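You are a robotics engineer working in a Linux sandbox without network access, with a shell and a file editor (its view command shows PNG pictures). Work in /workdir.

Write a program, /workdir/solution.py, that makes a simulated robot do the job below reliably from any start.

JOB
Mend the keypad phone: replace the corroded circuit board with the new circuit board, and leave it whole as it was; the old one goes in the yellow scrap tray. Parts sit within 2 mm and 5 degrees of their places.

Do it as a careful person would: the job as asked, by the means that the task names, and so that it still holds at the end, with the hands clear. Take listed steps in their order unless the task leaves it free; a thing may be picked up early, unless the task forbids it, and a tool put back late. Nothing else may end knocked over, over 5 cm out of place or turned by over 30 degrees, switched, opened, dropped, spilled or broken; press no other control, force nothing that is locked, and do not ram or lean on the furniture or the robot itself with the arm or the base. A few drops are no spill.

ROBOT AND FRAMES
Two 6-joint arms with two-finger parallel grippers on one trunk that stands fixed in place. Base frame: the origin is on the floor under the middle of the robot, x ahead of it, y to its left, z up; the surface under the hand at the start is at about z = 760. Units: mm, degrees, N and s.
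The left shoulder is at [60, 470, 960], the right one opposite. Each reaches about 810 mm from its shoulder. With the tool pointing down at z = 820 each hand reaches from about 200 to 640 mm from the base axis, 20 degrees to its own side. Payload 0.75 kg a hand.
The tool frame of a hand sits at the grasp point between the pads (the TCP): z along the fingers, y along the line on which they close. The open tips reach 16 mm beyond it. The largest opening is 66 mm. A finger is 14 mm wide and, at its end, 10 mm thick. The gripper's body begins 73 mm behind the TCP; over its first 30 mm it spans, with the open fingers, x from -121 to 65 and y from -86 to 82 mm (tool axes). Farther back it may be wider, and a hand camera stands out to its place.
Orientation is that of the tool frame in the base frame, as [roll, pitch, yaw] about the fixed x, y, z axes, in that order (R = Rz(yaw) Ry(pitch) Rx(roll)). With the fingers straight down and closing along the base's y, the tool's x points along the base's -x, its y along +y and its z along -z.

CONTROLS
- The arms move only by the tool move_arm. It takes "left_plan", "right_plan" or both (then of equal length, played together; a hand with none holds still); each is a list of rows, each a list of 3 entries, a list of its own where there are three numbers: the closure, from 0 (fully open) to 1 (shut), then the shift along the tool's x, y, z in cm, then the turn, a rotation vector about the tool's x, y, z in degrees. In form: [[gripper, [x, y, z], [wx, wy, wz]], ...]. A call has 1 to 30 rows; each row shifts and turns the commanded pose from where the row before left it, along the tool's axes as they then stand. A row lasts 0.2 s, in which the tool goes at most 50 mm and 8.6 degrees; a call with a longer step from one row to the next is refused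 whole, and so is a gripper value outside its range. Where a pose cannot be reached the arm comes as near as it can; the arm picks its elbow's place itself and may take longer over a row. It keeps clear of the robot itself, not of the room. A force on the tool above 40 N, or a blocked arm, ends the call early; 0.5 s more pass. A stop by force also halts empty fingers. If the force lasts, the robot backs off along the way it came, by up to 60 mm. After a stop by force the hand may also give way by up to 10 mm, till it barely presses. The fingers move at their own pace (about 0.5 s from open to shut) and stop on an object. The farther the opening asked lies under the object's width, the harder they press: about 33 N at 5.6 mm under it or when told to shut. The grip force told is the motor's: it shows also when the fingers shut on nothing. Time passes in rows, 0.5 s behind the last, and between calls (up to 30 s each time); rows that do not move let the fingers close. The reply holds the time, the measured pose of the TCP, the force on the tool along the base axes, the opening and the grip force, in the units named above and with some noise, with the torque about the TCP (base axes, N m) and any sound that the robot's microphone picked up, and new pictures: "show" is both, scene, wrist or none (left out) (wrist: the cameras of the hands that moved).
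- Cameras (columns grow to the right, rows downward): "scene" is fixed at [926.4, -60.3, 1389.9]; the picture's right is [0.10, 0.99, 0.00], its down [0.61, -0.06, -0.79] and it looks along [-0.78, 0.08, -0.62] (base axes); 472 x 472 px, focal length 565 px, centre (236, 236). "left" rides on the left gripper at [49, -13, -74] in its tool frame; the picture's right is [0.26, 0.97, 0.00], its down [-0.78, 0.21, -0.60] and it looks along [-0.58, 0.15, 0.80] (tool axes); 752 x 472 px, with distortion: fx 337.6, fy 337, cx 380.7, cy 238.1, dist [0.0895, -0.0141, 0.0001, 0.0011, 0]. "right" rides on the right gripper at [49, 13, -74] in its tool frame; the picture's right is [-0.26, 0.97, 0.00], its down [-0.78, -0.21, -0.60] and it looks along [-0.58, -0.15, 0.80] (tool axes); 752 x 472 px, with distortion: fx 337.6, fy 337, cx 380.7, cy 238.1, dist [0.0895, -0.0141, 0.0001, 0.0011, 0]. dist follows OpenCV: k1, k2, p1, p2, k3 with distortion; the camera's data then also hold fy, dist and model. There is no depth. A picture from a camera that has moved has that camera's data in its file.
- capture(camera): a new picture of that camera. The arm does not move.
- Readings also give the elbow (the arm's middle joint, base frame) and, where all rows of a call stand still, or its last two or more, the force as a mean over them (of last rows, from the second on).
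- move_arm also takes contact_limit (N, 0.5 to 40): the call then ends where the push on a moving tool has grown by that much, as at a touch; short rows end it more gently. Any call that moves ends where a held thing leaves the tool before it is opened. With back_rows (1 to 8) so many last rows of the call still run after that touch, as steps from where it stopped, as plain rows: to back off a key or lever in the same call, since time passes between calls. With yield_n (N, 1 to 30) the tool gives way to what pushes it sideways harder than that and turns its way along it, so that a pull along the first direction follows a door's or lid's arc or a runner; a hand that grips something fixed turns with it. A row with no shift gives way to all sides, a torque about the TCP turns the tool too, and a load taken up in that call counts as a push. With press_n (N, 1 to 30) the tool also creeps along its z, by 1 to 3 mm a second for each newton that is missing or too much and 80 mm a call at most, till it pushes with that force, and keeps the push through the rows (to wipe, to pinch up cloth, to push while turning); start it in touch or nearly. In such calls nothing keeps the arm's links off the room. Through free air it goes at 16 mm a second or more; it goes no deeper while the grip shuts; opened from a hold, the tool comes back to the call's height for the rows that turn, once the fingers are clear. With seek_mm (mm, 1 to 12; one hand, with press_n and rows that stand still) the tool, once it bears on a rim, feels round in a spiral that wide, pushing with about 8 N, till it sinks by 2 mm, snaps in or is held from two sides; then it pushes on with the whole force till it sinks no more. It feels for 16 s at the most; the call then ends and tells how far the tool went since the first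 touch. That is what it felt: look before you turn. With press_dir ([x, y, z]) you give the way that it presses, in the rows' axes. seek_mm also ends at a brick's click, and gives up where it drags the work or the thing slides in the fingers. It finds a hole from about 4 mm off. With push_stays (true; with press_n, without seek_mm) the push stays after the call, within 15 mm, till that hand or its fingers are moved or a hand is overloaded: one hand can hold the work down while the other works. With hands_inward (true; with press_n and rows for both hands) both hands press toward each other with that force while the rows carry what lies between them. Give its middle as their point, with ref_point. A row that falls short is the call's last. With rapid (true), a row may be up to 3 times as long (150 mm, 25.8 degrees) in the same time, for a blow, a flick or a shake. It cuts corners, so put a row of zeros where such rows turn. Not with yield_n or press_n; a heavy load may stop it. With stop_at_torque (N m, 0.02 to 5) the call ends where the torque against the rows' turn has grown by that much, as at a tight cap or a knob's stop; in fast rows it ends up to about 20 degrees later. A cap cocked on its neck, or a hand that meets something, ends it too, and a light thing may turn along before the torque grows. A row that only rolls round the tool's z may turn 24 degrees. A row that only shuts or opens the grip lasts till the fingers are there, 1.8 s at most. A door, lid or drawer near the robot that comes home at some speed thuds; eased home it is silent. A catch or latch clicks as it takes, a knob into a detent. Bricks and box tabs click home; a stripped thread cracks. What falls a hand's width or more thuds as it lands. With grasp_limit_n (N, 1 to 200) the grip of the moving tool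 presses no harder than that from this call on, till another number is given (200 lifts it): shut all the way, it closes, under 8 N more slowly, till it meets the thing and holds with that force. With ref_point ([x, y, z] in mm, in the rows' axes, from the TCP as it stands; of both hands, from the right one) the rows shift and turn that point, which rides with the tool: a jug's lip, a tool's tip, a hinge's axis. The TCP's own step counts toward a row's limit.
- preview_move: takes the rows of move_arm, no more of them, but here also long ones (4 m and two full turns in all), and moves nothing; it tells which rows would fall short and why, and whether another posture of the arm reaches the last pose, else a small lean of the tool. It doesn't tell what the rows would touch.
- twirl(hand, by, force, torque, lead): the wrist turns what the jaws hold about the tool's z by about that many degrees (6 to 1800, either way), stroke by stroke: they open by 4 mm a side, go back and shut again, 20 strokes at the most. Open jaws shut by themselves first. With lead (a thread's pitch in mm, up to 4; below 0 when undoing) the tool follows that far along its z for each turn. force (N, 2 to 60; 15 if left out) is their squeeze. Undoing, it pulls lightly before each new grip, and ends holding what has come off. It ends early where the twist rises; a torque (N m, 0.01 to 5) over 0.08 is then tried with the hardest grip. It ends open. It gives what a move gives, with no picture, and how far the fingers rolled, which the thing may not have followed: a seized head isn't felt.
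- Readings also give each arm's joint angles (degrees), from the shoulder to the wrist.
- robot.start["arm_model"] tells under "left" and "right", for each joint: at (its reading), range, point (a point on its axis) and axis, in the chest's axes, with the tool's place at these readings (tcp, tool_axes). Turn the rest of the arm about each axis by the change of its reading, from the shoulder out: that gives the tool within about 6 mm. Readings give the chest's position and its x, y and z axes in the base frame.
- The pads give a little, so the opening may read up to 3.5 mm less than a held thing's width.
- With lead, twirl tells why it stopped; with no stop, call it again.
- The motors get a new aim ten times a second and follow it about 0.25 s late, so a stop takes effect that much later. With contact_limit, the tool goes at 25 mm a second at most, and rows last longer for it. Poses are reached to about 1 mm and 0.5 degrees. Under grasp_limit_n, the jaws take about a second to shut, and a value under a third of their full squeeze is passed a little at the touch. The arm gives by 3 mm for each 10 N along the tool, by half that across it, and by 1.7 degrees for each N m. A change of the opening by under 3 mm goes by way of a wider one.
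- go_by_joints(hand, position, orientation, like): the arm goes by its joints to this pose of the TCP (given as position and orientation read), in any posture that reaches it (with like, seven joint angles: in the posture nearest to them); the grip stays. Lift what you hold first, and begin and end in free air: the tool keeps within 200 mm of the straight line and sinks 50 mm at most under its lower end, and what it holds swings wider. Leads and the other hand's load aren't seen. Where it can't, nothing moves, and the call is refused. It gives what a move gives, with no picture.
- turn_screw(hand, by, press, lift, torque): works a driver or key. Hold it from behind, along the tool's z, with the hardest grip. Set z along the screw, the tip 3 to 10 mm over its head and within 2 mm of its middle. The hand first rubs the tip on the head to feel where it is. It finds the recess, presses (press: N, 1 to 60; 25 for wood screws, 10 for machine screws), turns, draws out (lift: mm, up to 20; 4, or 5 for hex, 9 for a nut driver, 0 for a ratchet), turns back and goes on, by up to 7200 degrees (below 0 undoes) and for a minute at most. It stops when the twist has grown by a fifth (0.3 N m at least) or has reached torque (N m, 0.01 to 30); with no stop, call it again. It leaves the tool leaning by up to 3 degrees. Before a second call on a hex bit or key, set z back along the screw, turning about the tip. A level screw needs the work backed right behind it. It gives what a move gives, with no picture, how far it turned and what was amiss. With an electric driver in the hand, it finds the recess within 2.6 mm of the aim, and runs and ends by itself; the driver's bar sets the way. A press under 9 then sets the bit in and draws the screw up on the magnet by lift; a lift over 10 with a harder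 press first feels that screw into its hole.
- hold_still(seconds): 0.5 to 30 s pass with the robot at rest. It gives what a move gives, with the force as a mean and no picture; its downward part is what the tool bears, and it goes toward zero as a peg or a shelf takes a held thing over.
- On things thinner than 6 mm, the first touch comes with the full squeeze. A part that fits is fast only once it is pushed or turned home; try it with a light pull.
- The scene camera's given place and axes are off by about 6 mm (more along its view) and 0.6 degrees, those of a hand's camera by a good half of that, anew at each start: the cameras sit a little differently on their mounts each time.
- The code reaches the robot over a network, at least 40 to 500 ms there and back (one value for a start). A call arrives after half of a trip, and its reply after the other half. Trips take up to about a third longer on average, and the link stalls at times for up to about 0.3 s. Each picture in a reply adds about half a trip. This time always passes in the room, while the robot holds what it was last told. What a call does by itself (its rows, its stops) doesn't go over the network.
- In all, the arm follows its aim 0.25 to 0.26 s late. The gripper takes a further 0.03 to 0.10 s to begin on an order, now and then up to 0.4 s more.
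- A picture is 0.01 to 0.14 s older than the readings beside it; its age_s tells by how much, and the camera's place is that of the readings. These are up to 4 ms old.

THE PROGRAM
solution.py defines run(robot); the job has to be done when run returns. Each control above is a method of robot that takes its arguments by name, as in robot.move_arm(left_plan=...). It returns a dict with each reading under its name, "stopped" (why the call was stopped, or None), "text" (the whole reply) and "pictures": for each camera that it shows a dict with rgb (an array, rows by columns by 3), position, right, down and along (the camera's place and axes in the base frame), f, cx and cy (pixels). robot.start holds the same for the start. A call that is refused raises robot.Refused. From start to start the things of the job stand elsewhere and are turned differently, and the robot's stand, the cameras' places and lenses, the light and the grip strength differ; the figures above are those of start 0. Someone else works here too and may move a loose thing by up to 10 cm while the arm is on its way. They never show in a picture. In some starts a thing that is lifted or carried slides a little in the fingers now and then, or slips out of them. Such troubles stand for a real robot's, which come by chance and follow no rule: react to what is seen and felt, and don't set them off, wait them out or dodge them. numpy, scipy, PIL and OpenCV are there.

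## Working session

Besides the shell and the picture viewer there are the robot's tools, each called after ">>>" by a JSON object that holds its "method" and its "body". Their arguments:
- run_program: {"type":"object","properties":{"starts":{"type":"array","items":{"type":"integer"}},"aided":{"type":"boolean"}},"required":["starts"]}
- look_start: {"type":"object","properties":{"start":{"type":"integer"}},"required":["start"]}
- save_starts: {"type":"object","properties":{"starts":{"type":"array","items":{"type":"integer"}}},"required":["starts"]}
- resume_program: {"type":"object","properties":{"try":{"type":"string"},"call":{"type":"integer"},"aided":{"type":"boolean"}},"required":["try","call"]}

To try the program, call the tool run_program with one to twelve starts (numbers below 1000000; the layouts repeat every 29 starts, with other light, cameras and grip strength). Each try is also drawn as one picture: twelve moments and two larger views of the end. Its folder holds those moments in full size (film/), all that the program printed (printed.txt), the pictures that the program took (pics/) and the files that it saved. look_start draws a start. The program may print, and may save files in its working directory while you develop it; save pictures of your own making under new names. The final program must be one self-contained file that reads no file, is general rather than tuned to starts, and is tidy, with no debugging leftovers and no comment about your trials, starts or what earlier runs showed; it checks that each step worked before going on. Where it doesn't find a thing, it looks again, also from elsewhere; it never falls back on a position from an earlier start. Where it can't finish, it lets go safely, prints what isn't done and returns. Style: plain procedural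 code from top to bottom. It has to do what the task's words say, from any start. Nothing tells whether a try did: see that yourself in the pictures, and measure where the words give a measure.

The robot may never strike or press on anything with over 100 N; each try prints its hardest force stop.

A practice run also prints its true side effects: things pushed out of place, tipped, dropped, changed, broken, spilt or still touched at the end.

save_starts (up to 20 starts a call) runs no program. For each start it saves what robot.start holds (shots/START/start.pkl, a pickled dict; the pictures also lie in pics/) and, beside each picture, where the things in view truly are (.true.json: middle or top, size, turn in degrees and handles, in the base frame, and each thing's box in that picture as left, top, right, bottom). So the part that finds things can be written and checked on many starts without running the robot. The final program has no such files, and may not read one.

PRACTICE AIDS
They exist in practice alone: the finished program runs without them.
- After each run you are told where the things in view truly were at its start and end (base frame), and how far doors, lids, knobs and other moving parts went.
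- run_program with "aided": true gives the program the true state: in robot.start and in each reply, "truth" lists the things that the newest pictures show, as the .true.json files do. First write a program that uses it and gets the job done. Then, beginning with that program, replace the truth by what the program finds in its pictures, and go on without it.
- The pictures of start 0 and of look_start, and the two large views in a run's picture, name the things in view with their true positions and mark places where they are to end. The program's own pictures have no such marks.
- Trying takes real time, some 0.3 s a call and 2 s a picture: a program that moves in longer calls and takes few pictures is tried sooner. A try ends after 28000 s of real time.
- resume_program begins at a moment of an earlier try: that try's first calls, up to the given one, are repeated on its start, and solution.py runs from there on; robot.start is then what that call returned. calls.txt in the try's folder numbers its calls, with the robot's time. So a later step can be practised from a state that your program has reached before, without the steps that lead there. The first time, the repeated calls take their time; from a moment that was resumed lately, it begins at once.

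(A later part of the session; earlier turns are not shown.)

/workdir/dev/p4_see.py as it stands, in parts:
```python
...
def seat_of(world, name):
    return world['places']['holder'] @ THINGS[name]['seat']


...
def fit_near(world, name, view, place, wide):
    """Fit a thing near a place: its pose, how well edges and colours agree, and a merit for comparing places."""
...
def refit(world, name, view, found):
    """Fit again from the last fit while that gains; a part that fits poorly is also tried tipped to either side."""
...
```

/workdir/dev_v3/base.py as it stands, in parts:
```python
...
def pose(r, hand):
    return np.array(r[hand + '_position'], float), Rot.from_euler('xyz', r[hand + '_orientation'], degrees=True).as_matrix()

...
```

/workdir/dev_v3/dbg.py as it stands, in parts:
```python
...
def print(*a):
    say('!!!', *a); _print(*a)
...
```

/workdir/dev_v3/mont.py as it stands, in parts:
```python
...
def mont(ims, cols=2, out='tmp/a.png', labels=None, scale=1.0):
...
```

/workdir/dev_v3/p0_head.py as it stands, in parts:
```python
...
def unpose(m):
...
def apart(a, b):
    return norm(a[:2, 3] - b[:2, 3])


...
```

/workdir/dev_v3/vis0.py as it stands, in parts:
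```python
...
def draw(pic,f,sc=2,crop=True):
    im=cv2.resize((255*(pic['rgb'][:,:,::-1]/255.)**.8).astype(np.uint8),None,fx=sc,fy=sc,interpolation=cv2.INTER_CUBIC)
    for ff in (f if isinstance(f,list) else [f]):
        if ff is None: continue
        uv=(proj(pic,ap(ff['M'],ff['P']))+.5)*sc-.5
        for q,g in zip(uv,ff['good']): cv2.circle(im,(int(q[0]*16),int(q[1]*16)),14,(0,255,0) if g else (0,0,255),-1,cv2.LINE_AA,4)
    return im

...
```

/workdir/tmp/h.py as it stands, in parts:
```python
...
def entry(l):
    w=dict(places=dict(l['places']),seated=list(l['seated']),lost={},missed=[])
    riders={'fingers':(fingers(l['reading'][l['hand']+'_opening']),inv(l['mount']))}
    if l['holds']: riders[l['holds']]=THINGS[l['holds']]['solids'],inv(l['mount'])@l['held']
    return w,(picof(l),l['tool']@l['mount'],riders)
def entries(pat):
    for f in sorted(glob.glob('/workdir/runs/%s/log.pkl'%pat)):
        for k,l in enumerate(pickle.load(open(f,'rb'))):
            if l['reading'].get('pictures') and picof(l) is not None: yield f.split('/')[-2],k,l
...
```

```bash
cd /workdir; cat dev/p5_do.py
```

```text
# ---------------------------------------------------------------- planning

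CLEARANCE = 25.0
HOVER = 2.8
STACK = ['new board', 'frame', 'battery', 'cover']


def grasp_pose(name, x, turn=0):
    """The tool in the part's frame: at x along it, turned about the upright."""
    return pose(x, 0, THINGS[name]['tips'] + TIP, rz=turn) @ DOWN


def final_pose(world, arm, name, x, turn, target):
    """Where the part ends if this arm with this grasp can bring it to the target, else None."""
    goals = []
    if target == 'seat' and turn == 0 and x + THINGS[name]['seat'][0, 3] < -10:
        goals = [seat_of(world, name)]
    elif target == 'tray':
        goals = [world['places']['tray'] @ pose(z=4, rz=angle) for angle in (0, 180)]
        goals.sort(key=lambda goal: abs(wrap(heading(goal) + turn)))
    return next((goal for goal in goals if can_work(arm, goal @ grasp_pose(name, x, turn))), None)


def inside(world, name, other, margin=0):
    """Whether the middle of a thing lies within the outline of another."""
    if other not in world['places']:
        return False
    middle = (inv(world['places'][other]) @ place_of(world, name))[:2, 3]
    return (np.abs(middle) < np.array(THINGS[other]['size'][:2]) / 2 + margin).all()


def blocked(world, name, goal):
    """How far over a loose part's foot the fingertips would stay because the fingers meet another thing."""
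    if name in world['seated']:
        return 0.0
    half = THINGS[name]['gap'] / 2
    tips = np.array([[x, side * (half + y), 500 + TIP] for x in (-6, 3, 11) for y in (-1, 3, 7, FINGER + 1) for side in (-1, 1)])
    eye, bodies = goal @ pose(z=-500), []
    for other, thing in THINGS.items():
        if other != name and place_of(world, other) is not None:
            bodies.append((thing.get('walls', thing['solids']), inv(eye) @ place_of(world, other)))
    return max(0.0, 500 + TIP + THINGS[name]['tips'] - cast(bodies, tips / (500 + TIP))[0].min())


def plan(world, name, target, failed):
    """The best arm and grasp for a part, or None; its end pose is None if the part must lie on the table first."""
    options, place, grips = [], place_of(world, name), THINGS[name]['grips']
    for arm, x, turn in product(world['arms'].values(), grips, (0, 180)):
        grasp = grasp_pose(name, x, turn)
        if can_work(arm, place @ grasp):
            end, short = final_pose(world, arm, name, x, turn, target), blocked(world, name, place @ grasp)
            wanted = grips[0] if target == 'seat' and end is not None else 0
            cost = (4 * (end is None) + 0.03 * abs(x - wanted) + turn / 180 + 0.02 * max(reach(arm, place @ grasp) - 500, 0)
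                    + 0.6 * (arm is not world['busy']) + 3 * failed.count((x, turn)) + 2.5 * max(short - 1.5, 0))
            options.append(dict(cost=cost, arm=arm, x=x, turn=turn, end=end, grasp=grasp, short=short))
    return min(options, key=lambda option: option['cost'], default=None)


def cells(points):
    """Columns and rows of points in the ground map."""
    return ((points[:, 1::-1] - [GRID_Y[0], GRID_X[0]]) / 2.5).round().astype(np.int32)


def obstacles(world, but=None, brink=True):
    """The cells of the ground map that are not bare; one part, or what is off the table's brink, may be left out."""
    taken = ((world['ground'] == TAKEN) & (brink | np.logical_or.accumulate(world['ground'] == FREE))).astype(np.uint8)
    if but is not None:
        cv2.fillConvexPoly(taken, cells(corners(but, world['places'][but], 8)), 0)
    for other, place in world['places'].items():
        if other != but:
            cv2.fillConvexPoly(taken, cells(corners(other, place, (16, 22) if other == 'holder' else 0)), 1)
    return taken


def covered(grid, name, yaw, margin):
    """For each cell as the middle of a part, the share of the part and a margin round it that lies on marked cells."""
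    outline = (corners(name, pose(rz=yaw), margin)[:, 1::-1] / 2.5 + 40).round().astype(np.int32)
    kernel = cv2.fillConvexPoly(np.zeros((81, 81), np.float32), outline, 1)
    return cv2.filter2D(grid.astype(np.float32), -1, kernel / kernel.sum())


def best_spot(world, arm, name, grasp, target):
    """A place on the table for a part from which it can go on to the target, and the share of it not yet seen."""
    holder, arms = world['places']['holder'], world['arms'].values()
    taken, standing_up, unseen = obstacles(world), obstacles(world, brink=False), world['ground'] == UNSEEN
    beside = (THINGS[name]['gap'] - THINGS[name]['size'][1]) / 2 + FINGER
    x, y = np.meshgrid(GRID_X, GRID_Y, indexing='ij')

    def span(hand, goal):
        wrist = apply(goal, [0, 0, -200]) - hand['points'][1]
        return np.hypot(x + wrist[0], y + wrist[1])

    grip = THINGS[name]['grips'][0]
    onward = [hand for hand in arms if final_pose(world, hand, name, grip, 0, 'tray' if target == 'tray' else 'seat') is not None]
    shared = np.maximum(*[span(hand, DOWN) for hand in arms]) < 670
    base = 0.25 * np.abs(np.hypot(x - holder[0, 3], y - holder[1, 3]) - 200) + 150 * shared * (target == 'aside')
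    choices = []
    for margin, yaw in product((16, 9, 5, 2, 0), range(-180, 180, 15)):
        doubt = covered(unseen, name, yaw, margin + 4)
        clear = covered(taken, name, yaw, margin + 4) + covered(standing_up, name, yaw, (margin, margin + beside)) < 2e-4
        for hand in onward or [arm]:
            near, far = np.sort([span(arm, pose(rz=yaw) @ grasp), span(hand, pose(rz=yaw) @ grasp_pose(name, grip))], 0)
            usable = clear & (near > 280) & (far < 582) & (x > holder[0, 3] - 135) & (x < 600)
            cost = base + 40 * doubt + 0.7 * (far - 460).clip(0) + 0.5 * (360 - near).clip(0)
            cost = np.where(usable, cost + 0.15 * abs(yaw) + 5 * (16 - margin) + 20 * (hand is not arm), np.inf)
            cell = np.unravel_index(cost.argmin(), cost.shape)
            if usable[cell]:
                choices.append((cost[cell], pose(x[cell], y[cell], TABLE, rz=yaw), hand, doubt[cell]))
    for _, place, hand, doubt in sorted(choices, key=lambda choice: choice[0]):
        if can_work(arm, place @ grasp) and can_work(hand, place @ grasp_pose(name, grip)):
            return place, doubt
    if (world['ground'] == UNSEEN).all():
        raise Trouble('there is no room on the table for the %s' % name)
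    world['ground'][:] = UNSEEN
    return best_spot(world, arm, name, grasp, target)


def free_spot(world, arm, name, grasp, target):
    """A place on the table that has just been seen to be bare."""
    seen_from = None
    for _ in range(8):
        place, doubt = best_spot(world, arm, name, grasp, target)
        if seen_from is not None and doubt < 0.03 and apart(place, seen_from) < 90:
            return place
        seen_from = place
        survey(world, arm, place[:2, 3])
    raise Trouble('no bare place is seen for the %s' % name)


def slide_way(world, arm, name):
    """The level shift that brings a part past nothing to a roomy place within the arm's reach."""
    place, room = world['places'][name], 2.5 * cv2.distanceTransform(1 - obstacles(world, but=name), cv2.DIST_L2, 3)
    ends = corners(name, place)
    outline = np.vstack([edge(a, b, 8)[:, :3] for a, b in zip(ends, np.roll(ends, 1, 0))])
    options = []
    for angle in np.radians(np.arange(0, 360, 15)):
        clearances = []
        for length in range(0, 160, 5):
            shift = length * np.array([np.cos(angle), np.sin(angle), 0])
            columns, rows = cells(outline + shift).clip(0, np.array(room.shape[::-1]) - 1).T
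            clearances.append(room[rows, columns].clip(0, 8).mean())
            if clearances[-1] < max(clearances) - 0.3:
                break
            span = reach(arm, shifted(place, *shift) @ grasp_pose(name, 0))
            cost = 0.3 * length + 4 * max(25 - room[rows, columns].min(), 0) + 2 * max(span - 550, 300 - span, 0)
            options += [(cost, shift)] * int(length >= 25 and span < 585)
    if not options:
        raise Trouble('the %s is hemmed in' % name)
    return min(options, key=lambda option: option[0])[1]


# ---------------------------------------------------------------- handling

def look_at(world, arm, name, turn, height):
    """Look closely at a part, with the hand turned as for taking it."""
    use(world, arm)
    arm['grip'] = 1 - THINGS[name]['gap'] / OPEN
    place = place_of(world, name)
    goal = pulled_in(arm, level(place, place[2, 3]) @ pose(rz=turn) @ pose(-THINGS[name]['size'][0] / 4 - 6, 0, height) @ DOWN)
    travel(arm, goal, 95 if apart(goal, tool(arm)) > 70 else 0, show=True)
    change = observe(world, arm, name, afresh=True)
    note(world, arm, 'look', place_of(world, name), extra='%s moved %.0f slope %.1f' % (name, change, slope(place_of(world, name))))  #DBG
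    return change


def inspect(world, name):
    """Measure where a part lies; near the holder, measure both in one picture."""
    place = world['places'][name]
    arm = arm_for(world, place[:2, 3])
    look_at(world, arm, name, 180 * (abs(wrap(heading(place) - heading(tool(arm) @ DOWN))) > 90), 55)
    if apart(world['places'][name], world['places']['holder']) < 45:
        seen = inv(tool(arm)) @ world['places'][name]
        sight_holder(world, arm)
        world['places'][name] = tool(arm) @ seen
        note(world, arm, 'check', seat_of(world, name), world['places'][name], extra='%s %.1f %s' % (name, *seat_error(world, name, world['places'][name])))  #DBG


def unseat(world, name):
    if name in world['seated']:
        world['places'][name] = seat_of(world, name)
        world['seated'].remove(name)


def touch_pose(world, arm, name):
    """The tool with its fingertips on the middle of a part."""
    goal = facing(arm, apply(world['places'][name], [0, 0, THINGS[name]['size'][2]]), pose(8, 0, TIP), 37)
    if not can_work(arm, goal):
        raise Trouble('the %s is out of reach' % name)
    return goal


def slide(world, name):
    """Draw a part along the table under the fingertips, to where it can be gripped."""
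    point = world['places'][name][:2, 3]
    arm = min(world['arms'].values(), key=lambda hand: norm(point - hand['points'][1, :2]))
    survey(world, arm, point)
    observe(world, arm, name, afresh=True)
    travel(arm, shifted(touch_pose(world, arm, name), z=35), 95, show=True)
    observe(world, arm, name, afresh=True)
    shift, top = slide_way(world, arm, name), touch_pose(world, arm, name)
    note(world, arm, 'touch', extra='%s shift %s' % (unpose(world['places'][name]), shift))  #DBG
    arm['grip'] = 0.7
    move(arm, shifted(top, z=12), pace=8)
    touch_down(arm, top, 4)
    note(world, arm, 'touch', top @ inv(DOWN))  #DBG
    start = shifted(top, z=min(tool(arm)[2, 3] - top[2, 3], 0) - 6)
    move(arm, start, shifted(start, *shift), pace=4, free=False)
    note(world, arm, 'slid', shifted(top, *shift) @ inv(DOWN))  #DBG
    move(arm, shifted(tool(arm), z=25), pace=8)
    world['places'][name] = shifted(world['places'][name], *shift)


def take(world, name, way):
    """Bring the fingers down round a part by eye, less deep if it leans; grip it and lift it."""
    thing, arm, roll = THINGS[name], way['arm'], place_of(world, name)[2, 1]
    room, shift = (thing['gap'] - thing['size'][1]) / 2, 0.0
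    tips = thing['tips'] if inside(world, name, 'holder') else min(thing['tips'], 0.3)
    if abs(roll) > 0.1:
        room, shift, tips = 3, np.sign(roll) * (room - 3), np.clip(11 * abs(roll) - 1.5, tips, thing['tips'] + 2.7)
    grasp, clear = shifted(way['grasp'], 0, shift, tips - thing['tips']), thing['size'][2] - tips + 3
    arm['grip'], height, patience, bumps = 1 - thing['gap'] / OPEN, clear + 15, 0.0, 0
    for _ in range(16):
        move(arm, place_of(world, name) @ pose(z=height) @ grasp, pace=20 if height > clear else 6, show=True)
        if observe(world, arm, name) > 12:
            raise Trouble('the %s has moved' % name)
        along, aside, deep, *turns = unpose(inv(place_of(world, name) @ grasp) @ tool(arm))
        note(world, arm, 'take%.0f' % height, place_of(world, name) @ grasp @ inv(DOWN))  #DBG
        lined_up = abs(along) < 3 and norm(turns) < 2.5
        bears, overlap = force(arm)[2] > 6, thing['size'][2] - (inv(place_of(world, name)) @ tool(arm))[2, 3] + TIP
        if height == 0 and bears and lined_up and abs(aside) < 1.8 and overlap > 1.2:
            break
        if force(arm)[2] > 8 and deep < -2.5 - height:
            height, bumps = clear + 15, bumps + 1
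            if bumps > 1:
                raise Trouble('something is in the way of the fingers beside the %s' % name)
        elif height > clear:
            height = clear if room < 4 or abs(aside) > 2.5 else 0
        elif height > 0:
            height = 0 if lined_up and abs(aside) < room - 2 + patience else clear
        elif lined_up and abs(aside) < 1.8 and -1.5 - patience < deep < 2.2:
            break
        elif abs(aside) > room - 0.8 and deep < -1.5:
            height = clear
        patience += 0.15
    else:
        raise Trouble('the fingers do not get round the %s' % name)
    set_grip(arm, 0)
    unseat(world, name)
    note(world, arm, 'grip')  #DBG
    if not spans(arm, name):
        set_grip(arm, thing['gap'])
        raise Trouble('the fingers missed the %s' % name)
    arm['holds'], arm['held'] = name, inv(tool(arm)) @ world['places'].pop(name)
    move(arm, shifted(tool(arm), z=16), pace=3, show=True)
    watch_held(world, arm)
    note(world, arm, 'lift', extra=unpose(inv(grasp @ arm['held'])))  #DBG


def over_phone(world):
    """The height over the table at which a carried part clears the phone."""
    return phone(world['seated'])['size'][2] + CLEARANCE


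def end_first(arm, start, end):
    """The heading in which to carry a part: end first if the wrist allows, so that its long sides stay free if it falls."""
    way = end[:2, 3] - start[:2, 3]
    along, options = np.degrees(np.arctan2(way[1], way[0])), []
    for yaw, extra in (along, 0), (along + 180, 0), (heading(start), 300 * (norm(way) > 80) - 20), (heading(end), 300):
        places = pose(*start[:3, 3], rz=yaw), pose(*end[:3, 3], rz=yaw), end
        joints = [inverse(arm, pulled_in(arm, place @ inv(arm['held']))) for place in places]
        if all(q is not None for q in joints) and max(abs(joints[0][5]), abs(joints[1][5])) < WRIST:
            options.append((extra + abs(joints[0][5] - arm['q'][5]) + abs(joints[2][5] - joints[1][5]), yaw))
    return min(options, default=(0, heading(end)))[1]


def carry(world, arm, place):
    """Carry the held part in short legs, and see after each how it hangs in the fingers."""
    here, z, legs = tool(arm) @ arm['held'], TABLE + over_phone(world), [[]]
    if apart(here, place) > 12:
        start, end = level(here, z), level(place, z)
        yaw, count = end_first(arm, start, end), int(apart(start, end) / 110) + 2
        legs = [[pose(*point, rz=yaw)] for point in np.linspace(start[:3, 3], end[:3, 3], count)]
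        legs[0].insert(0, shifted(here, z=z - here[2, 3]))
        legs[-1].append(end)
    legs[-1].append(place)
    for leg in legs:
        move(arm, *[pulled_in(arm, stop @ inv(arm['held'])) for stop in leg], pace=24, show=True)
        watch_held(world, arm)
        note(world, arm, 'carry', leg[-1], tool(arm) @ arm['held'], extra=unpose(inv(arm['held']) @ inv(DOWN)))  #DBG


def release(world, arm):
    name = arm['holds']
    world['places'][name] = tool(arm) @ arm['held']
    arm['holds'] = None
    set_grip(arm, THINGS[name]['gap'])
    move(arm, pulled_in(arm, shifted(tool(arm), z=24)), pace=8)


def lower(world, arm, place):
    """Lower the held part until it bears, and let go."""
    for _ in range(3):
        move(arm, shifted(place, z=-12) @ inv(arm['held']), pace=2.5, free=False, contact_limit=4)
        note(world, arm, 'lower', place, tool(arm) @ arm['held'])  #DBG
        if not is_holding(arm) or (tool(arm) @ arm['held'])[2, 3] < place[2, 3] + 4:
            break
    release(world, arm)


def lay_down(world, arm, place):
    carry(world, arm, shifted(place, z=16))
    lower(world, arm, place)


def lay_in_tray(world, arm, x, turn):
    change = np.inf
    for height in (44, 28, 28, 28, 28):
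        place = final_pose(world, arm, arm['holds'], x, turn, 'tray')
        if place is None:
            raise Trouble('the tray is out of reach')
        if change < 3:
            return lower(world, arm, place)
        carry(world, arm, place @ pose(z=height))
        change = watch(world, arm, 'tray', afresh=height > 28) + (height - 28)
        note(world, arm, 'tray', world['places']['tray'], tool(arm) @ arm['held'])  #DBG
    raise Trouble('the hand does not get over the tray')


def seat_error(world, name, place):
    """How far a part's corners are beside their places in the phone, and how far above."""
    miss = corners(name, inv(seat_of(world, name)) @ place) - corners(name, np.eye(4))
    return np.abs(miss[:, :2]).max(), miss[:, 2]


def lay_in_seat(world, arm):
    """Steer the held part by eye until it hangs just over its seat, and let it sink in."""
    name, height = arm['holds'], 8.0
    carry(world, arm, level(seat_of(world, name), TABLE + over_phone(world)))
    sight_holder(world, arm)
    arm['heard'] = ''
    for attempt in range(30):
        move(arm, shifted(seat_of(world, name), z=height) @ inv(arm['held']), pace=6, show=True)
        watch_held(world, arm)
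        sight_holder(world, arm)
        aside, above = seat_error(world, name, tool(arm) @ arm['held'])
        note(world, arm, 'seat%.0f' % height, seat_of(world, name), tool(arm) @ arm['held'])  #DBG
        hover = max(HOVER, TIP - inv(arm['held'])[2, 3] + 0.7)
        if aside < 0.6 + 0.03 * attempt and above.max() < hover + 2:
            return release(world, arm)
        if aside < 2.5:
            height = hover
    raise Trouble('the %s does not come over its seat' % name)


def press_home(world, name):
    """Press a part with the fingertips at its middle and its ends; tell whether its catches hold it."""
    arm = world['busy']
    arm['grip'] = 0.6
    for x, height in THINGS[name]['presses']:
        top = pulled_in(arm, seat_of(world, name) @ pose(x, 0, height + TIP) @ DOWN)
        move(arm, shifted(top, z=12), pace=12)
        touch_down(arm, top, 7)
        note(world, arm, 'press', top @ inv(DOWN))  #DBG
        move(arm, shifted(tool(arm), z=14), pace=4)
    inspect(world, name)
    aside, above = seat_error(world, name, world['places'][name])
    return aside < 1.4 and above.mean() < (1.7 if 'snap' in arm['heard'] else 0.8)


def recover(world):
    """After trouble, lay down what a hand still holds and lift the hand clear."""
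    arm = world['busy']
    if arm is None:
        return
    try:
        if is_holding(arm):
            lay_down(world, arm, best_spot(world, arm, arm['holds'], inv(arm['held']), 'aside')[0])
    except Trouble as trouble:
        print(trouble)
    try:
        if is_holding(arm):
            lower(world, arm, level(tool(arm) @ arm['held'], TABLE))
        elif arm['holds']:
            world['lost'][arm['holds']], arm['holds'] = tool(arm) @ arm['held'], None
            set_grip(arm, min(opening(arm) + 8, OPEN))
        move(arm, pulled_in(arm, shifted(tool(arm), z=max(TABLE + 95 - tool(arm)[2, 3], 5))), pace=15)
    except Trouble as trouble:
        print(trouble)


def lies_at(world, name, target):
    """Whether a part, as last seen, lies where it should."""
    place = world['places'].get(name)
    if place is None:
        return False
    if target == 'seat':
        aside, above = seat_error(world, name, place)
        return aside < 1.4 and above.max() < (3.2 if 'presses' in THINGS[name] else 1.3)
    if target == 'tray':
        return (np.abs(corners(name, inv(world['places']['tray']) @ place)) < [73, 41, 18]).all()
    clear = np.abs(inv(world['places']['holder']) @ place)[:2, 3] @ [0.7, 1] > 75 and not inside(world, name, 'tray', 20)
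    return clear and corners(name, place)[:, 2].max() < TABLE + 20


def bring(world, name, target, failed):
    """Take a part and bring it to the target, or to the table if one grasp cannot do that."""
    for _ in range(6):
        way = plan(world, name, target, failed)
        if way is not None:
            arm, turn = way['arm'], way['turn']
            say('PLAN', name, target, arm['hand'], way['x'], turn, 'direct' if way['end'] is not None else 'table', '%.1f short %.1f' % (way['cost'], way['short']))  #DBG
            place = free_spot(world, arm, name, way['grasp'], target) if way['end'] is None else None
            change = look_at(world, arm, name, turn, 85)
            way = plan(world, name, target, failed)
        on_table = name not in world['seated'] and not inside(world, name, 'tray') and not inside(world, name, 'holder')
        if on_table and (way is None or way['short'] > THINGS[name]['size'][2] - 1.5 and slope(place_of(world, name)) < 5
                         or len(failed) > 2):
            slide(world, name)
            failed.clear()
        elif way is None:
            raise Trouble('the %s is out of reach' % name)
        elif change < 30 and way['arm'] is arm and way['turn'] == turn and (way['end'] is not None or place is not None):
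            break
    else:
        raise Trouble('no grasp suits the %s' % name)
    if way['end'] is None and not can_work(arm, place @ way['grasp']):
        place = best_spot(world, arm, name, way['grasp'], target)[0]
    failed.append((way['x'], turn))
    take(world, name, way)
    failed.clear()
    if way['end'] is None:
        say('spot', place[:2, 3], heading(place))  #DBG
        lay_down(world, arm, place)
    elif target == 'tray':
        lay_in_tray(world, arm, way['x'], turn)
    else:
        lay_in_seat(world, arm)
    return way['end'] is not None


def transfer(world, name, target):
    """Get a part into its seat, into the tray or aside; False if it will not go into its seat."""
    failed, misses = [], 0
    for _ in range(14):
        try:
            find_all(world, ['holder'] + ['tray'] * (target == 'tray'))
            if place_of(world, name) is None:
                find(world, name)
                inspect(world, name)
            if misses or not lies_at(world, name, target):
                misses += bring(world, name, target, failed)
            inspect(world, name)
            if lies_at(world, name, target):
                if target != 'seat' or 'presses' not in THINGS[name] or press_home(world, name):
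                    return True
                misses = max(misses, 1)
            if target == 'seat' and misses >= 3:
                return False
        except Trouble as trouble:
            print(trouble)
            recover(world)
    raise Trouble('the %s could not be moved to its place' % name)


# ---------------------------------------------------------------- the job

def take_stock(world):
    """Find all that the job needs before anything is touched."""
    for _ in range(3):
        try:
            find_all(world, ['holder', 'tray', 'new board'])
            return look_for_rest(world, scene_view(world))
        except Trouble as trouble:
            print(trouble)
    raise Trouble('not all things of the job are found')


def reassemble(world):
    """Seat the parts in turn; where one will not go in, lay it aside and see to the one below."""
    for _ in range(10):
        name = STACK[len(world['seated'])]
        if transfer(world, name, 'seat'):
            del world['places'][name]
            world['seated'].append(name)
            if world['seated'] == STACK:
                return
        else:
            transfer(world, name, 'aside')
            for below in world['seated'][-1:]:
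                unseat(world, below)
    raise Trouble('the parts do not go into their seats')


def run(robot):
    arms = {hand: make_arm(robot, hand) for hand in ('left', 'right')}
    world = dict(robot=robot, arms=arms, busy=None, places={}, lost={}, missed=[], seated=['old board', 'frame', 'battery', 'cover'],
                 ground=np.full((len(GRID_X), len(GRID_Y)), UNSEEN))
    to_do = ['open the phone', 'put the old board in the tray', 'fit the new board and close the phone']
    try:
        for arm in arms.values():
            rest_arm(arm)
            calibrate(arm)
        take_stock(world)
        for name in ('cover', 'battery', 'frame'):
            transfer(world, name, 'aside')
        to_do.pop(0)
        transfer(world, 'old board', 'tray')
        to_do.pop(0)
        reassemble(world)
        to_do[:] = ['keep the old board in the tray']
        transfer(world, 'old board', 'tray')
        to_do.pop(0)
    except Trouble as trouble:
        print(trouble)
        recover(world)
    except Exception:  #DBG
        import traceback; print(traceback.format_exc()[-600:])  #DBG
    for arm in arms.values():
        try:
            rest_arm(arm)
        except Trouble as trouble:
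            print(trouble)
    print('Not done: ' + '; '.join(to_do) if to_do else 'The phone is mended and the old board is in the tray.')
    dump()  #DBG
```

```bash
cd /workdir; cat tmp/sub.py tmp/h.py tmp/sum.sh tmp/v1.py; ls runs | tail -20; sh tmp/sum.sh 036
```

```text
def sub(path, old, new):
    s=open(path).read(); assert s.count(old)==1, (s.count(old), old); open(path,'w').write(s.replace(old,new))
def redef(path, name, new):
    import re
    s=open(path).read(); i=s.index('def %s('%name); m=re.search(r'\n\n\n(?=\S)',s[i:]); j=i+m.start() if m else len(s.rstrip())
    open(path,'w').write(s[:i]+new.strip('\n')+s[j:])
P0,P1,P2,P3,P4,P5=['/workdir/dev/%s.py'%n for n in ('p0_head','p1_arm','p2_fit','p3_models','p4_see','p5_do')]
exec(open('/workdir/dev/off.py').read())
import glob,json,time
FITS=[]
def say(*a): pass
exec(open('/workdir/dev/p4_see.py').read())
def entry(l):
    w=dict(places=dict(l['places']),seated=list(l['seated']),lost={},missed=[])
    riders={'fingers':(fingers(l['reading'][l['hand']+'_opening']),inv(l['mount']))}
    if l['holds']: riders[l['holds']]=THINGS[l['holds']]['solids'],inv(l['mount'])@l['held']
    return w,(picof(l),l['tool']@l['mount'],riders)
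def entries(pat):
    for f in sorted(glob.glob('/workdir/runs/%s/log.pkl'%pat)):
        for k,l in enumerate(pickle.load(open(f,'rb'))):
            if l['reading'].get('pictures') and picof(l) is not None: yield f.split('/')[-2],k,l
exec(open('/workdir/dev/p5_do.py').read())
class R: start=pickle.load(open('/workdir/tmp/start.pkl','rb'))
ARMS={h:make_arm(R,h) for h in ('left','right')}
for d in /workdir/runs/$1_start*; do echo "== $(basename $d): $(grep -c . $d/trace.txt) lines"; grep -n "!!!\|touch\|slid" $d/trace.txt | cut -c1-${2:-110} | head -${3:-14}; done
exec(open('/workdir/dev/off.py').read())
L=pickle.load(open('/workdir/runs/%s/log.pkl'%sys.argv[1],'rb'))
ks=[int(a) for a in sys.argv[2:]]
ims=[draw(picof(L[k]),[f for n,f in L[k]['fits']][-3:],sc=1) for k in ks]
mont(ims,2,labels=['%d %s'%(k,L[k]['tag']) for k in ks])
034_start28
034_start31
034_start33
034_start36
034_start37
034_start38
035_start28
035_start38
035_start39
035_start41
035_start42
035_start43
035_start44
035_start45
036_start38
036_start45
036_start48
036_start49
036_start50
036_start51
== 036_start38: 178 lines
178:!!! The phone is mended and the old board is in the tray.
== 036_start45: 55 lines
19:!!! the left hand was stopped: stopped in row 15 (left hand): the held thing left the tool; the commanded p
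33:!!! the holder is not where it was
42:!!! , in run
56:!!! Not done: open the phone; put the old board in the tray; fit the new board and close the phone
== 036_start48: 196 lines
196:!!! The phone is mended and the old board is in the tray.
== 036_start49: 186 lines
146:!!! the right hand was stopped: stopped in row 5 (right hand): the held thing left the tool; the commanded
186:!!! The phone is mended and the old board is in the tray.
== 036_start50: 308 lines
308:!!! The phone is mended and the old board is in the tray.
== 036_start51: 248 lines
32:!!! the right hand was stopped: stopped in row 15 (right hand): the held thing left the tool; the commanded
37:!!! the battery is not where it was
181:!!! the right hand was stopped: stopped in row 9 (right hand): the held thing left the tool; the commanded
248:!!! The phone is mended and the old board is in the tray.
```

```bash
cd /workdir; cut -c1-230 runs/036_start45/trace.txt; cat dev/off.py
```

```text
mount left [-2.6  0.8  4.2  0.1  0.1 -0.3] [0.1 0.1 0.7]
mount right [-1.4  1.4 -7.5  0.  -0.2  0. ] [0.  0.2 0.1]
find holder False  hol m1.10 0.87/0.79 [449.4  59.6 761.1   1.1   0.1  -0.1]
find tray False  tra m1.17 0.92/0.85 [ 450.7 -104.7  759.     1.8   -0.7  179.7]
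find new board False  new m1.03 0.84/0.76 [443.9 202.8 781.4 -10.1 -10.4 100.1]
PLAN cover aside left 0 0 table 6.0 short 0.0
  0   44 l adjust [420.2  97.7 925.3   6.7  -2.1 -51.7] F [-2.  1. -1.] o 66.1   res m1.16 0.91/0.86 hol 0.85/0.92 hol 0.85/0.92 [ 2.2 -0.7  2.2 -6.8 -1.4 -2.3]
  1   49 l adjust [427.8  86.  870.7  -0.7   0.  -46.6] F [-3.  3. -1.] o 66.1   hol 0.87/0.89 hol 0.87/0.89 [ 1.7 -1.3  3.  -6.2 -2.4 -3.3]
  2   57 l survey [ 292.2  253.2 1002.4   -0.1   -0.5  -43. ] F [ 0.  0. -1.] o 66.1   
  3   66 l survey [ 356.   345.3 1003.5   -0.3   -0.2  -22.3] F [-1.  1. -1.] o 66.1   
  4   75 l look   [-37.4   2.   79.6   0.8   0.9   0.1] F [-2.  3. -2.] o 66.1   hol 0.96/0.86 cover moved 0 slope 0.0
  5   79 l take24 [-0.1  0.3 21.8  0.3  0.1  0.1] F [ 0.  1. -1.] o 66.1   hol 0.95/0.86 
  6   81 l take0  [ 0.3 -0.5 -2.8  0.3  0.2  0. ] F [-2.  2. -1.] o 66.1   hol 0.95/0.81 
  7   83 l take0  [ 0.4 -0.7  1.  -0.1 -0.2  0. ] F [-1.  0. -1.] o 66.1   hol 0.95/0.82 
    heard: pop 85
  8   85 l grip   [449.7  58.8 815.1  -0.3  -0.1   0.1] F [-1.  0.  0.] o 52.5   
  9   88 l lift   [450.3  58.3 831.1  -0.4  -0.2   0.1] F [ 4. -4.  1.] o 52.5   cov 0.91/0.83 [ 1.1  0.1  0.9  0.  -0.   0.2]
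spot [447.5 325. ] 0.0
!!! the left hand was stopped: stopped in row 15 (left hand): the held thing left the tool; the commanded pose is now the measured one
 10  100 l survey [ 410.   101.1 1001.     0.1   -0.3  -46.4] F [-3.  3. -2.] o 66.0   
find cover [448.8  59.8]  cov m0.96 0.86/0.89 [445.4  61.4 797.1   4.9   3.   84.6]
find cover False  cov m0.95 0.87/0.85 [446.6  60.  799.7   8.    5.3  84. ]
 11  113 l survey [ 325.7  105.3 1000.3    0.    -0.5  -53.8] F [ 0.  1. -1.] o 66.0   
find cover [358.8  59.8]  cov m0.87 0.81/0.79 [444.2  63.4 795.2   5.4   5.1  84.2]
 12  122 l survey [456.8 114.3 990.5  -2.   -5.4 -41.8] F [0. 0. 0.] o 66.0   
find cover [518.8  59.8]  cov m0.87 0.78/0.89 [444.7  61.8 798.2   5.5   3.8  84.5]
 13  128 l survey [ 404.1  203.4 1001.    -0.2   -0.2  -37.6] F [-1.  0. -2.] o 66.0   
find cover [448.8 169.8]  cov m0.74 0.59/0.56 [427.7  99.8 803.2  -3.7  -2.7  -0.1]
 14  140 r unseen [409.5   2.3 919.8   3.7  -7.5  53.6] F [-4. -5. -2.] o 65.9   hol 0.52/0.50 hol m0.67 0.52/0.50 
 15  148 r adjust [391.6 -24.1 976.4   3.5  -8.6  51.6] F [-2. -2. -2.] o 65.9   hol 0.61/0.52 hol 0.61/0.52 [ 0.1  3.2 -5.3 -0.8  4.7  2.1]
 16  153 r unseen [417.1  13.6 860.9   5.4 -10.9  53.5] F [-1. -2.  0.] o 65.9   hol 0.44/0.41 hol m0.39 0.33/0.24 
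 17  158 r unseen [409.4   6.  885.8   5.6 -10.9  53.5] F [3. 4. 1.] o 65.9   hol 0.50/0.46 hol m0.63 0.50/0.46 
!!! the holder is not where it was
 18  178 l survey [409.7 101.6 993.9   0.2   0.6 -46.3] F [ 2. -1.  0.] o 66.0   hol 0.50/0.46 hol m0.63 0.50/0.46 
find holder [448.7  59.7]  hol m0.62 0.55/0.49 [450.3  59.7 758.2  -0.2   0.3  -0.1]
find holder False  hol m0.69 0.63/0.50 [450.2  59.2 761.8   0.7  -0.2  -0.2]
 19  185 l survey [ 411.1  100.1 1001.1   -0.1   -0.2  -46.3] F [-2.  2. -1.] o 66.0   
find holder [449.1  59.3]  hol m0.64 0.57/0.48 [450.1  59.4 758.5  -0.3   0.3  -0.1]
 20  190 l survey [ 325.5  104.3 1000.3   -0.1   -0.7  -53.8] F [ 0.  0. -1.] o 66.0   
find holder [358.7  59.7]  hol m0.67 0.61/0.50 [447.9  62.5 757.6  -0.1   0.5  -0.2]
 21  196 l survey [458.  114.  990.4  -2.1  -5.3 -41.7] F [ 0.  0. -1.] o 66.0   
!!! , in run
    transfer(world, name, 'aside')
    ~~~~~~~~^^^^^^^^^^^^^^^^^^^^^^
  File "solution.py", line 1320, in transfer
    find_all(world, ['holder'] + ['tray'] * (target == 'tray'))
    ~~~~~~~~^^^^^^^^^^^^^^^^^^^^^^^^^^^^^^^^^^^^^^^^^^^^^^^^^^^
  File "solution.py", line 872, in find_all
    find(world, name)
    ~~~~^^^^^^^^^^^^^
  File "solution.py", line 858, in find
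    say('find', name, over is not None and point, world.pop('last'), None if found['place'] is None else unpose(found['place']))  #DBG
                                                  ~~~~~~~~~^^^^^^^^
KeyError: 'last'

!!! Not done: open the phone; put the old board in the tray; fit the new board and close the phone
import sys, pickle
sys.path.insert(0,'/workdir/dev')
from mont import mont
from geo import ortho, load
for _f in ('p0_head','p1_arm','p2_fit','p3_models'): exec(open('/workdir/dev/%s.py'%_f).read())
np.set_printoptions(precision=2, suppress=True, linewidth=200)
def draw(pic,fs,sc=2,gamma=.8):
    im=cv2.resize((255*(pic['rgb'][:,:,::-1]/255.)**gamma).astype(np.uint8),None,fx=sc,fy=sc,interpolation=cv2.INTER_CUBIC)
    for f in (fs if isinstance(fs,list) else [fs]):
        if 'dbg' not in f: continue
        uv=(project(pic,apply(f['seen'],f['dbg']['P']))+.5)*sc-.5
        for q,g in zip(uv,f['dbg']['good']): cv2.circle(im,(int(q[0]*16),int(q[1]*16)),14,(0,255,0) if g else (0,0,255),-1,cv2.LINE_AA,4)
    return im
def calib(q,free,views,iters=4,sigma=(5,5,5,3,3,3),reach=(4,3),psig=3.):
    """views: dict(pic,seen,others,fn)"""
    q=dict(q)
    for it in range(iters):
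        n=len(free); H=np.eye(n)/psig**2; b=np.zeros(n); fs=[]
        for v in views:
            g=v['fn']; f=fit(v['pic'],g(q),v['seen'],sigma,v.get('others',()),reaches=reach); fs.append(f)
            if 'dbg' not in f: continue
            d=f['dbg']; M=v['seen']=f['seen']; w=d['ok']*np.clip(1-(d['e']/3)**2,0,1)**2
            uv=project(v['pic'],apply(M,d['P'])); e=((d['uv']-uv)*d['nrm']).sum(1)
            Jp=np.array([((project(v['pic'],apply(M@pose(*x),d['P']))-uv)*d['nrm']).sum(1)*100 for x in .01*np.eye(6)]).T; Jq=[]
            for k in free:
                P=np.vstack([s['edges'] for s in g({**q,k:q[k]+1e-5})])[d['idx'],:3]
                Jq.append(((project(v['pic'],apply(M,P))-uv)*d['nrm']).sum(1)*1e5)
            Jq=np.array(Jq).T; Jq[np.abs(Jq)>100]=0
            Hp=inv((Jp.T*w)@Jp+np.diag(np.array(sigma,float)**-2)); X=(Jq.T*w)@Jp
            H+=(Jq.T*w)@Jq-X@Hp@X.T; b+=(Jq.T*w)@e-X@Hp@((Jp.T*w)@e)
        d=np.linalg.solve(H,b); sd=np.sqrt(np.diag(inv(H)))
        for k,x in zip(free,d): q[k]+=x
    print(', '.join(f'{k}={q[k]:.2f}({s:.2f})' for k,s in zip(free,sd)))
    print('share',np.array([f['share'] for f in fs]),'rms',np.array([np.sqrt((f['dbg']['e'][f['dbg']['good']]**2).mean()) if 'dbg' in f else 0 for f in fs]))
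    return q,fs
def picof(l): return l['reading']['pictures'].get(l['hand'])
def hand_of(l): return [(fingers(l['reading'][l['hand']+'_opening']), inv(l['mount']))]
```

```bash
cd /workdir; cat > tmp/t7.py <<'EOF'
exec(open('/workdir/tmp/h.py').read())
import collections
res=collections.defaultdict(list)
n=0
for run,k,l in entries('03[56]_*'):
    if l['tag']!='survey' or 'holder' not in l['places']: continue
    w,view=entry(l)
    if apart(view[1],w['places']['holder'])>150: continue
    seated=list(w['seated'])
    for name in ('cover','battery','frame','old board','new board'):
        w2=dict(w,places=dict(w['places']),seated=list(seated))
        if seated and name==seated[-1]:
            w2['seated'].remove(name); kind='true'
        elif name in seated: continue
        else:
            kind='false'
            if name in w2['places'] and apart(w2['places'][name],w['places']['holder'])<60: continue
            w2['places'].pop(name,None)
        m=max(refit(w2,name,view,fit_near(w2,name,view,seat_of(w2,name)@pose(rz=t),True))['merit'] for t in (0,180))
        res[name,kind,len(w2['seated'])].append(m)
    n+=1
    if n>45: break
for k in sorted(res): print(k,len(res[k]),np.sort(res[k])[[0,len(res[k])//2,-1]])
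EOF
time python tmp/t7.py
```

```text
('battery', 'false', 0) 10 [0.53 0.65 0.85]
('battery', 'false', 2) 4 [0.45 0.55 0.57]
('battery', 'true', 2) 5 [0.   0.31 0.43]
('cover', 'false', 0) 10 [0.63 0.73 0.86]
('cover', 'false', 2) 4 [0.58 0.65 0.71]
('cover', 'false', 3) 5 [0.42 1.07 1.13]
('cover', 'true', 3) 3 [0.88 1.14 1.17]
('frame', 'false', 0) 10 [0.61 0.68 0.73]
('frame', 'true', 1) 4 [0.53 0.63 0.64]
('new board', 'false', 0) 10 [0.76 0.82 0.88]
('new board', 'false', 2) 4 [0.43 0.44 0.44]
('new board', 'false', 3) 5 [0.15 0.19 0.34]
('new board', 'false', 4) 3 [0.14 0.26 0.49]
('old board', 'false', 0) 10 [0.95 1.03 1.09]
real	1m7.029s
user	1m43.620s
sys	0m2.300s
```

```bash
cd /workdir; cat > tmp/t8.py <<'EOF'
exec(open('/workdir/tmp/h.py').read())
ims=[];labs=[]
for run,k,l in entries('03[56]_*'):
    if l['tag']!='survey' or 'holder' not in l['places']: continue
    w,view=entry(l)
    if apart(view[1],w['places']['holder'])>150 or w['seated']: continue
    name='old board'
    w['places'].pop(name,None)
    f=max((refit(w,name,view,fit_near(w,name,view,seat_of(w,name)@pose(rz=t),True)) for t in (0,180)),key=lambda f:f['merit'])
    print(run,k,f['merit'],f['score'],f['alike'],unpose(inv(seat_of(w,name))@f['place']),list(l['places']))
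    ims.append(draw(view[0],f,sc=1)); labs.append('%s %d'%(run,k))
    if len(ims)>3: break
mont(ims,2,labels=labs)
EOF
time python tmp/t8.py
```

```text
035_start42 40 0.9673562410072734 0.8115942028985508 0.532857052701628 [-3.4  -7.7  -0.93 -1.1   0.81 -8.85] ['holder', 'tray', 'new board', 'cover', 'battery', 'frame']
035_start42 42 0.9464058021183969 0.7388535031847133 0.7245894745743867 [ -6.67  -4.89   6.81   2.62   4.13 170.64] ['holder', 'tray', 'new board', 'cover', 'battery', 'frame']
035_start42 43 1.0854282144186547 0.8611111111111112 0.7845788439192147 [-6.23 -5.05  8.14 -3.14  1.94 -9.09] ['holder', 'tray', 'new board', 'cover', 'battery', 'frame']
035_start42 44 1.0256547786425996 0.844311377245509 0.7689280619757709 [ -5.61  -8.03  -0.76 -15.19  -6.33  -7.24] ['holder', 'tray', 'new board', 'cover', 'battery', 'frame']
real	0m5.492s
user	0m6.958s
sys	0m0.526s
```

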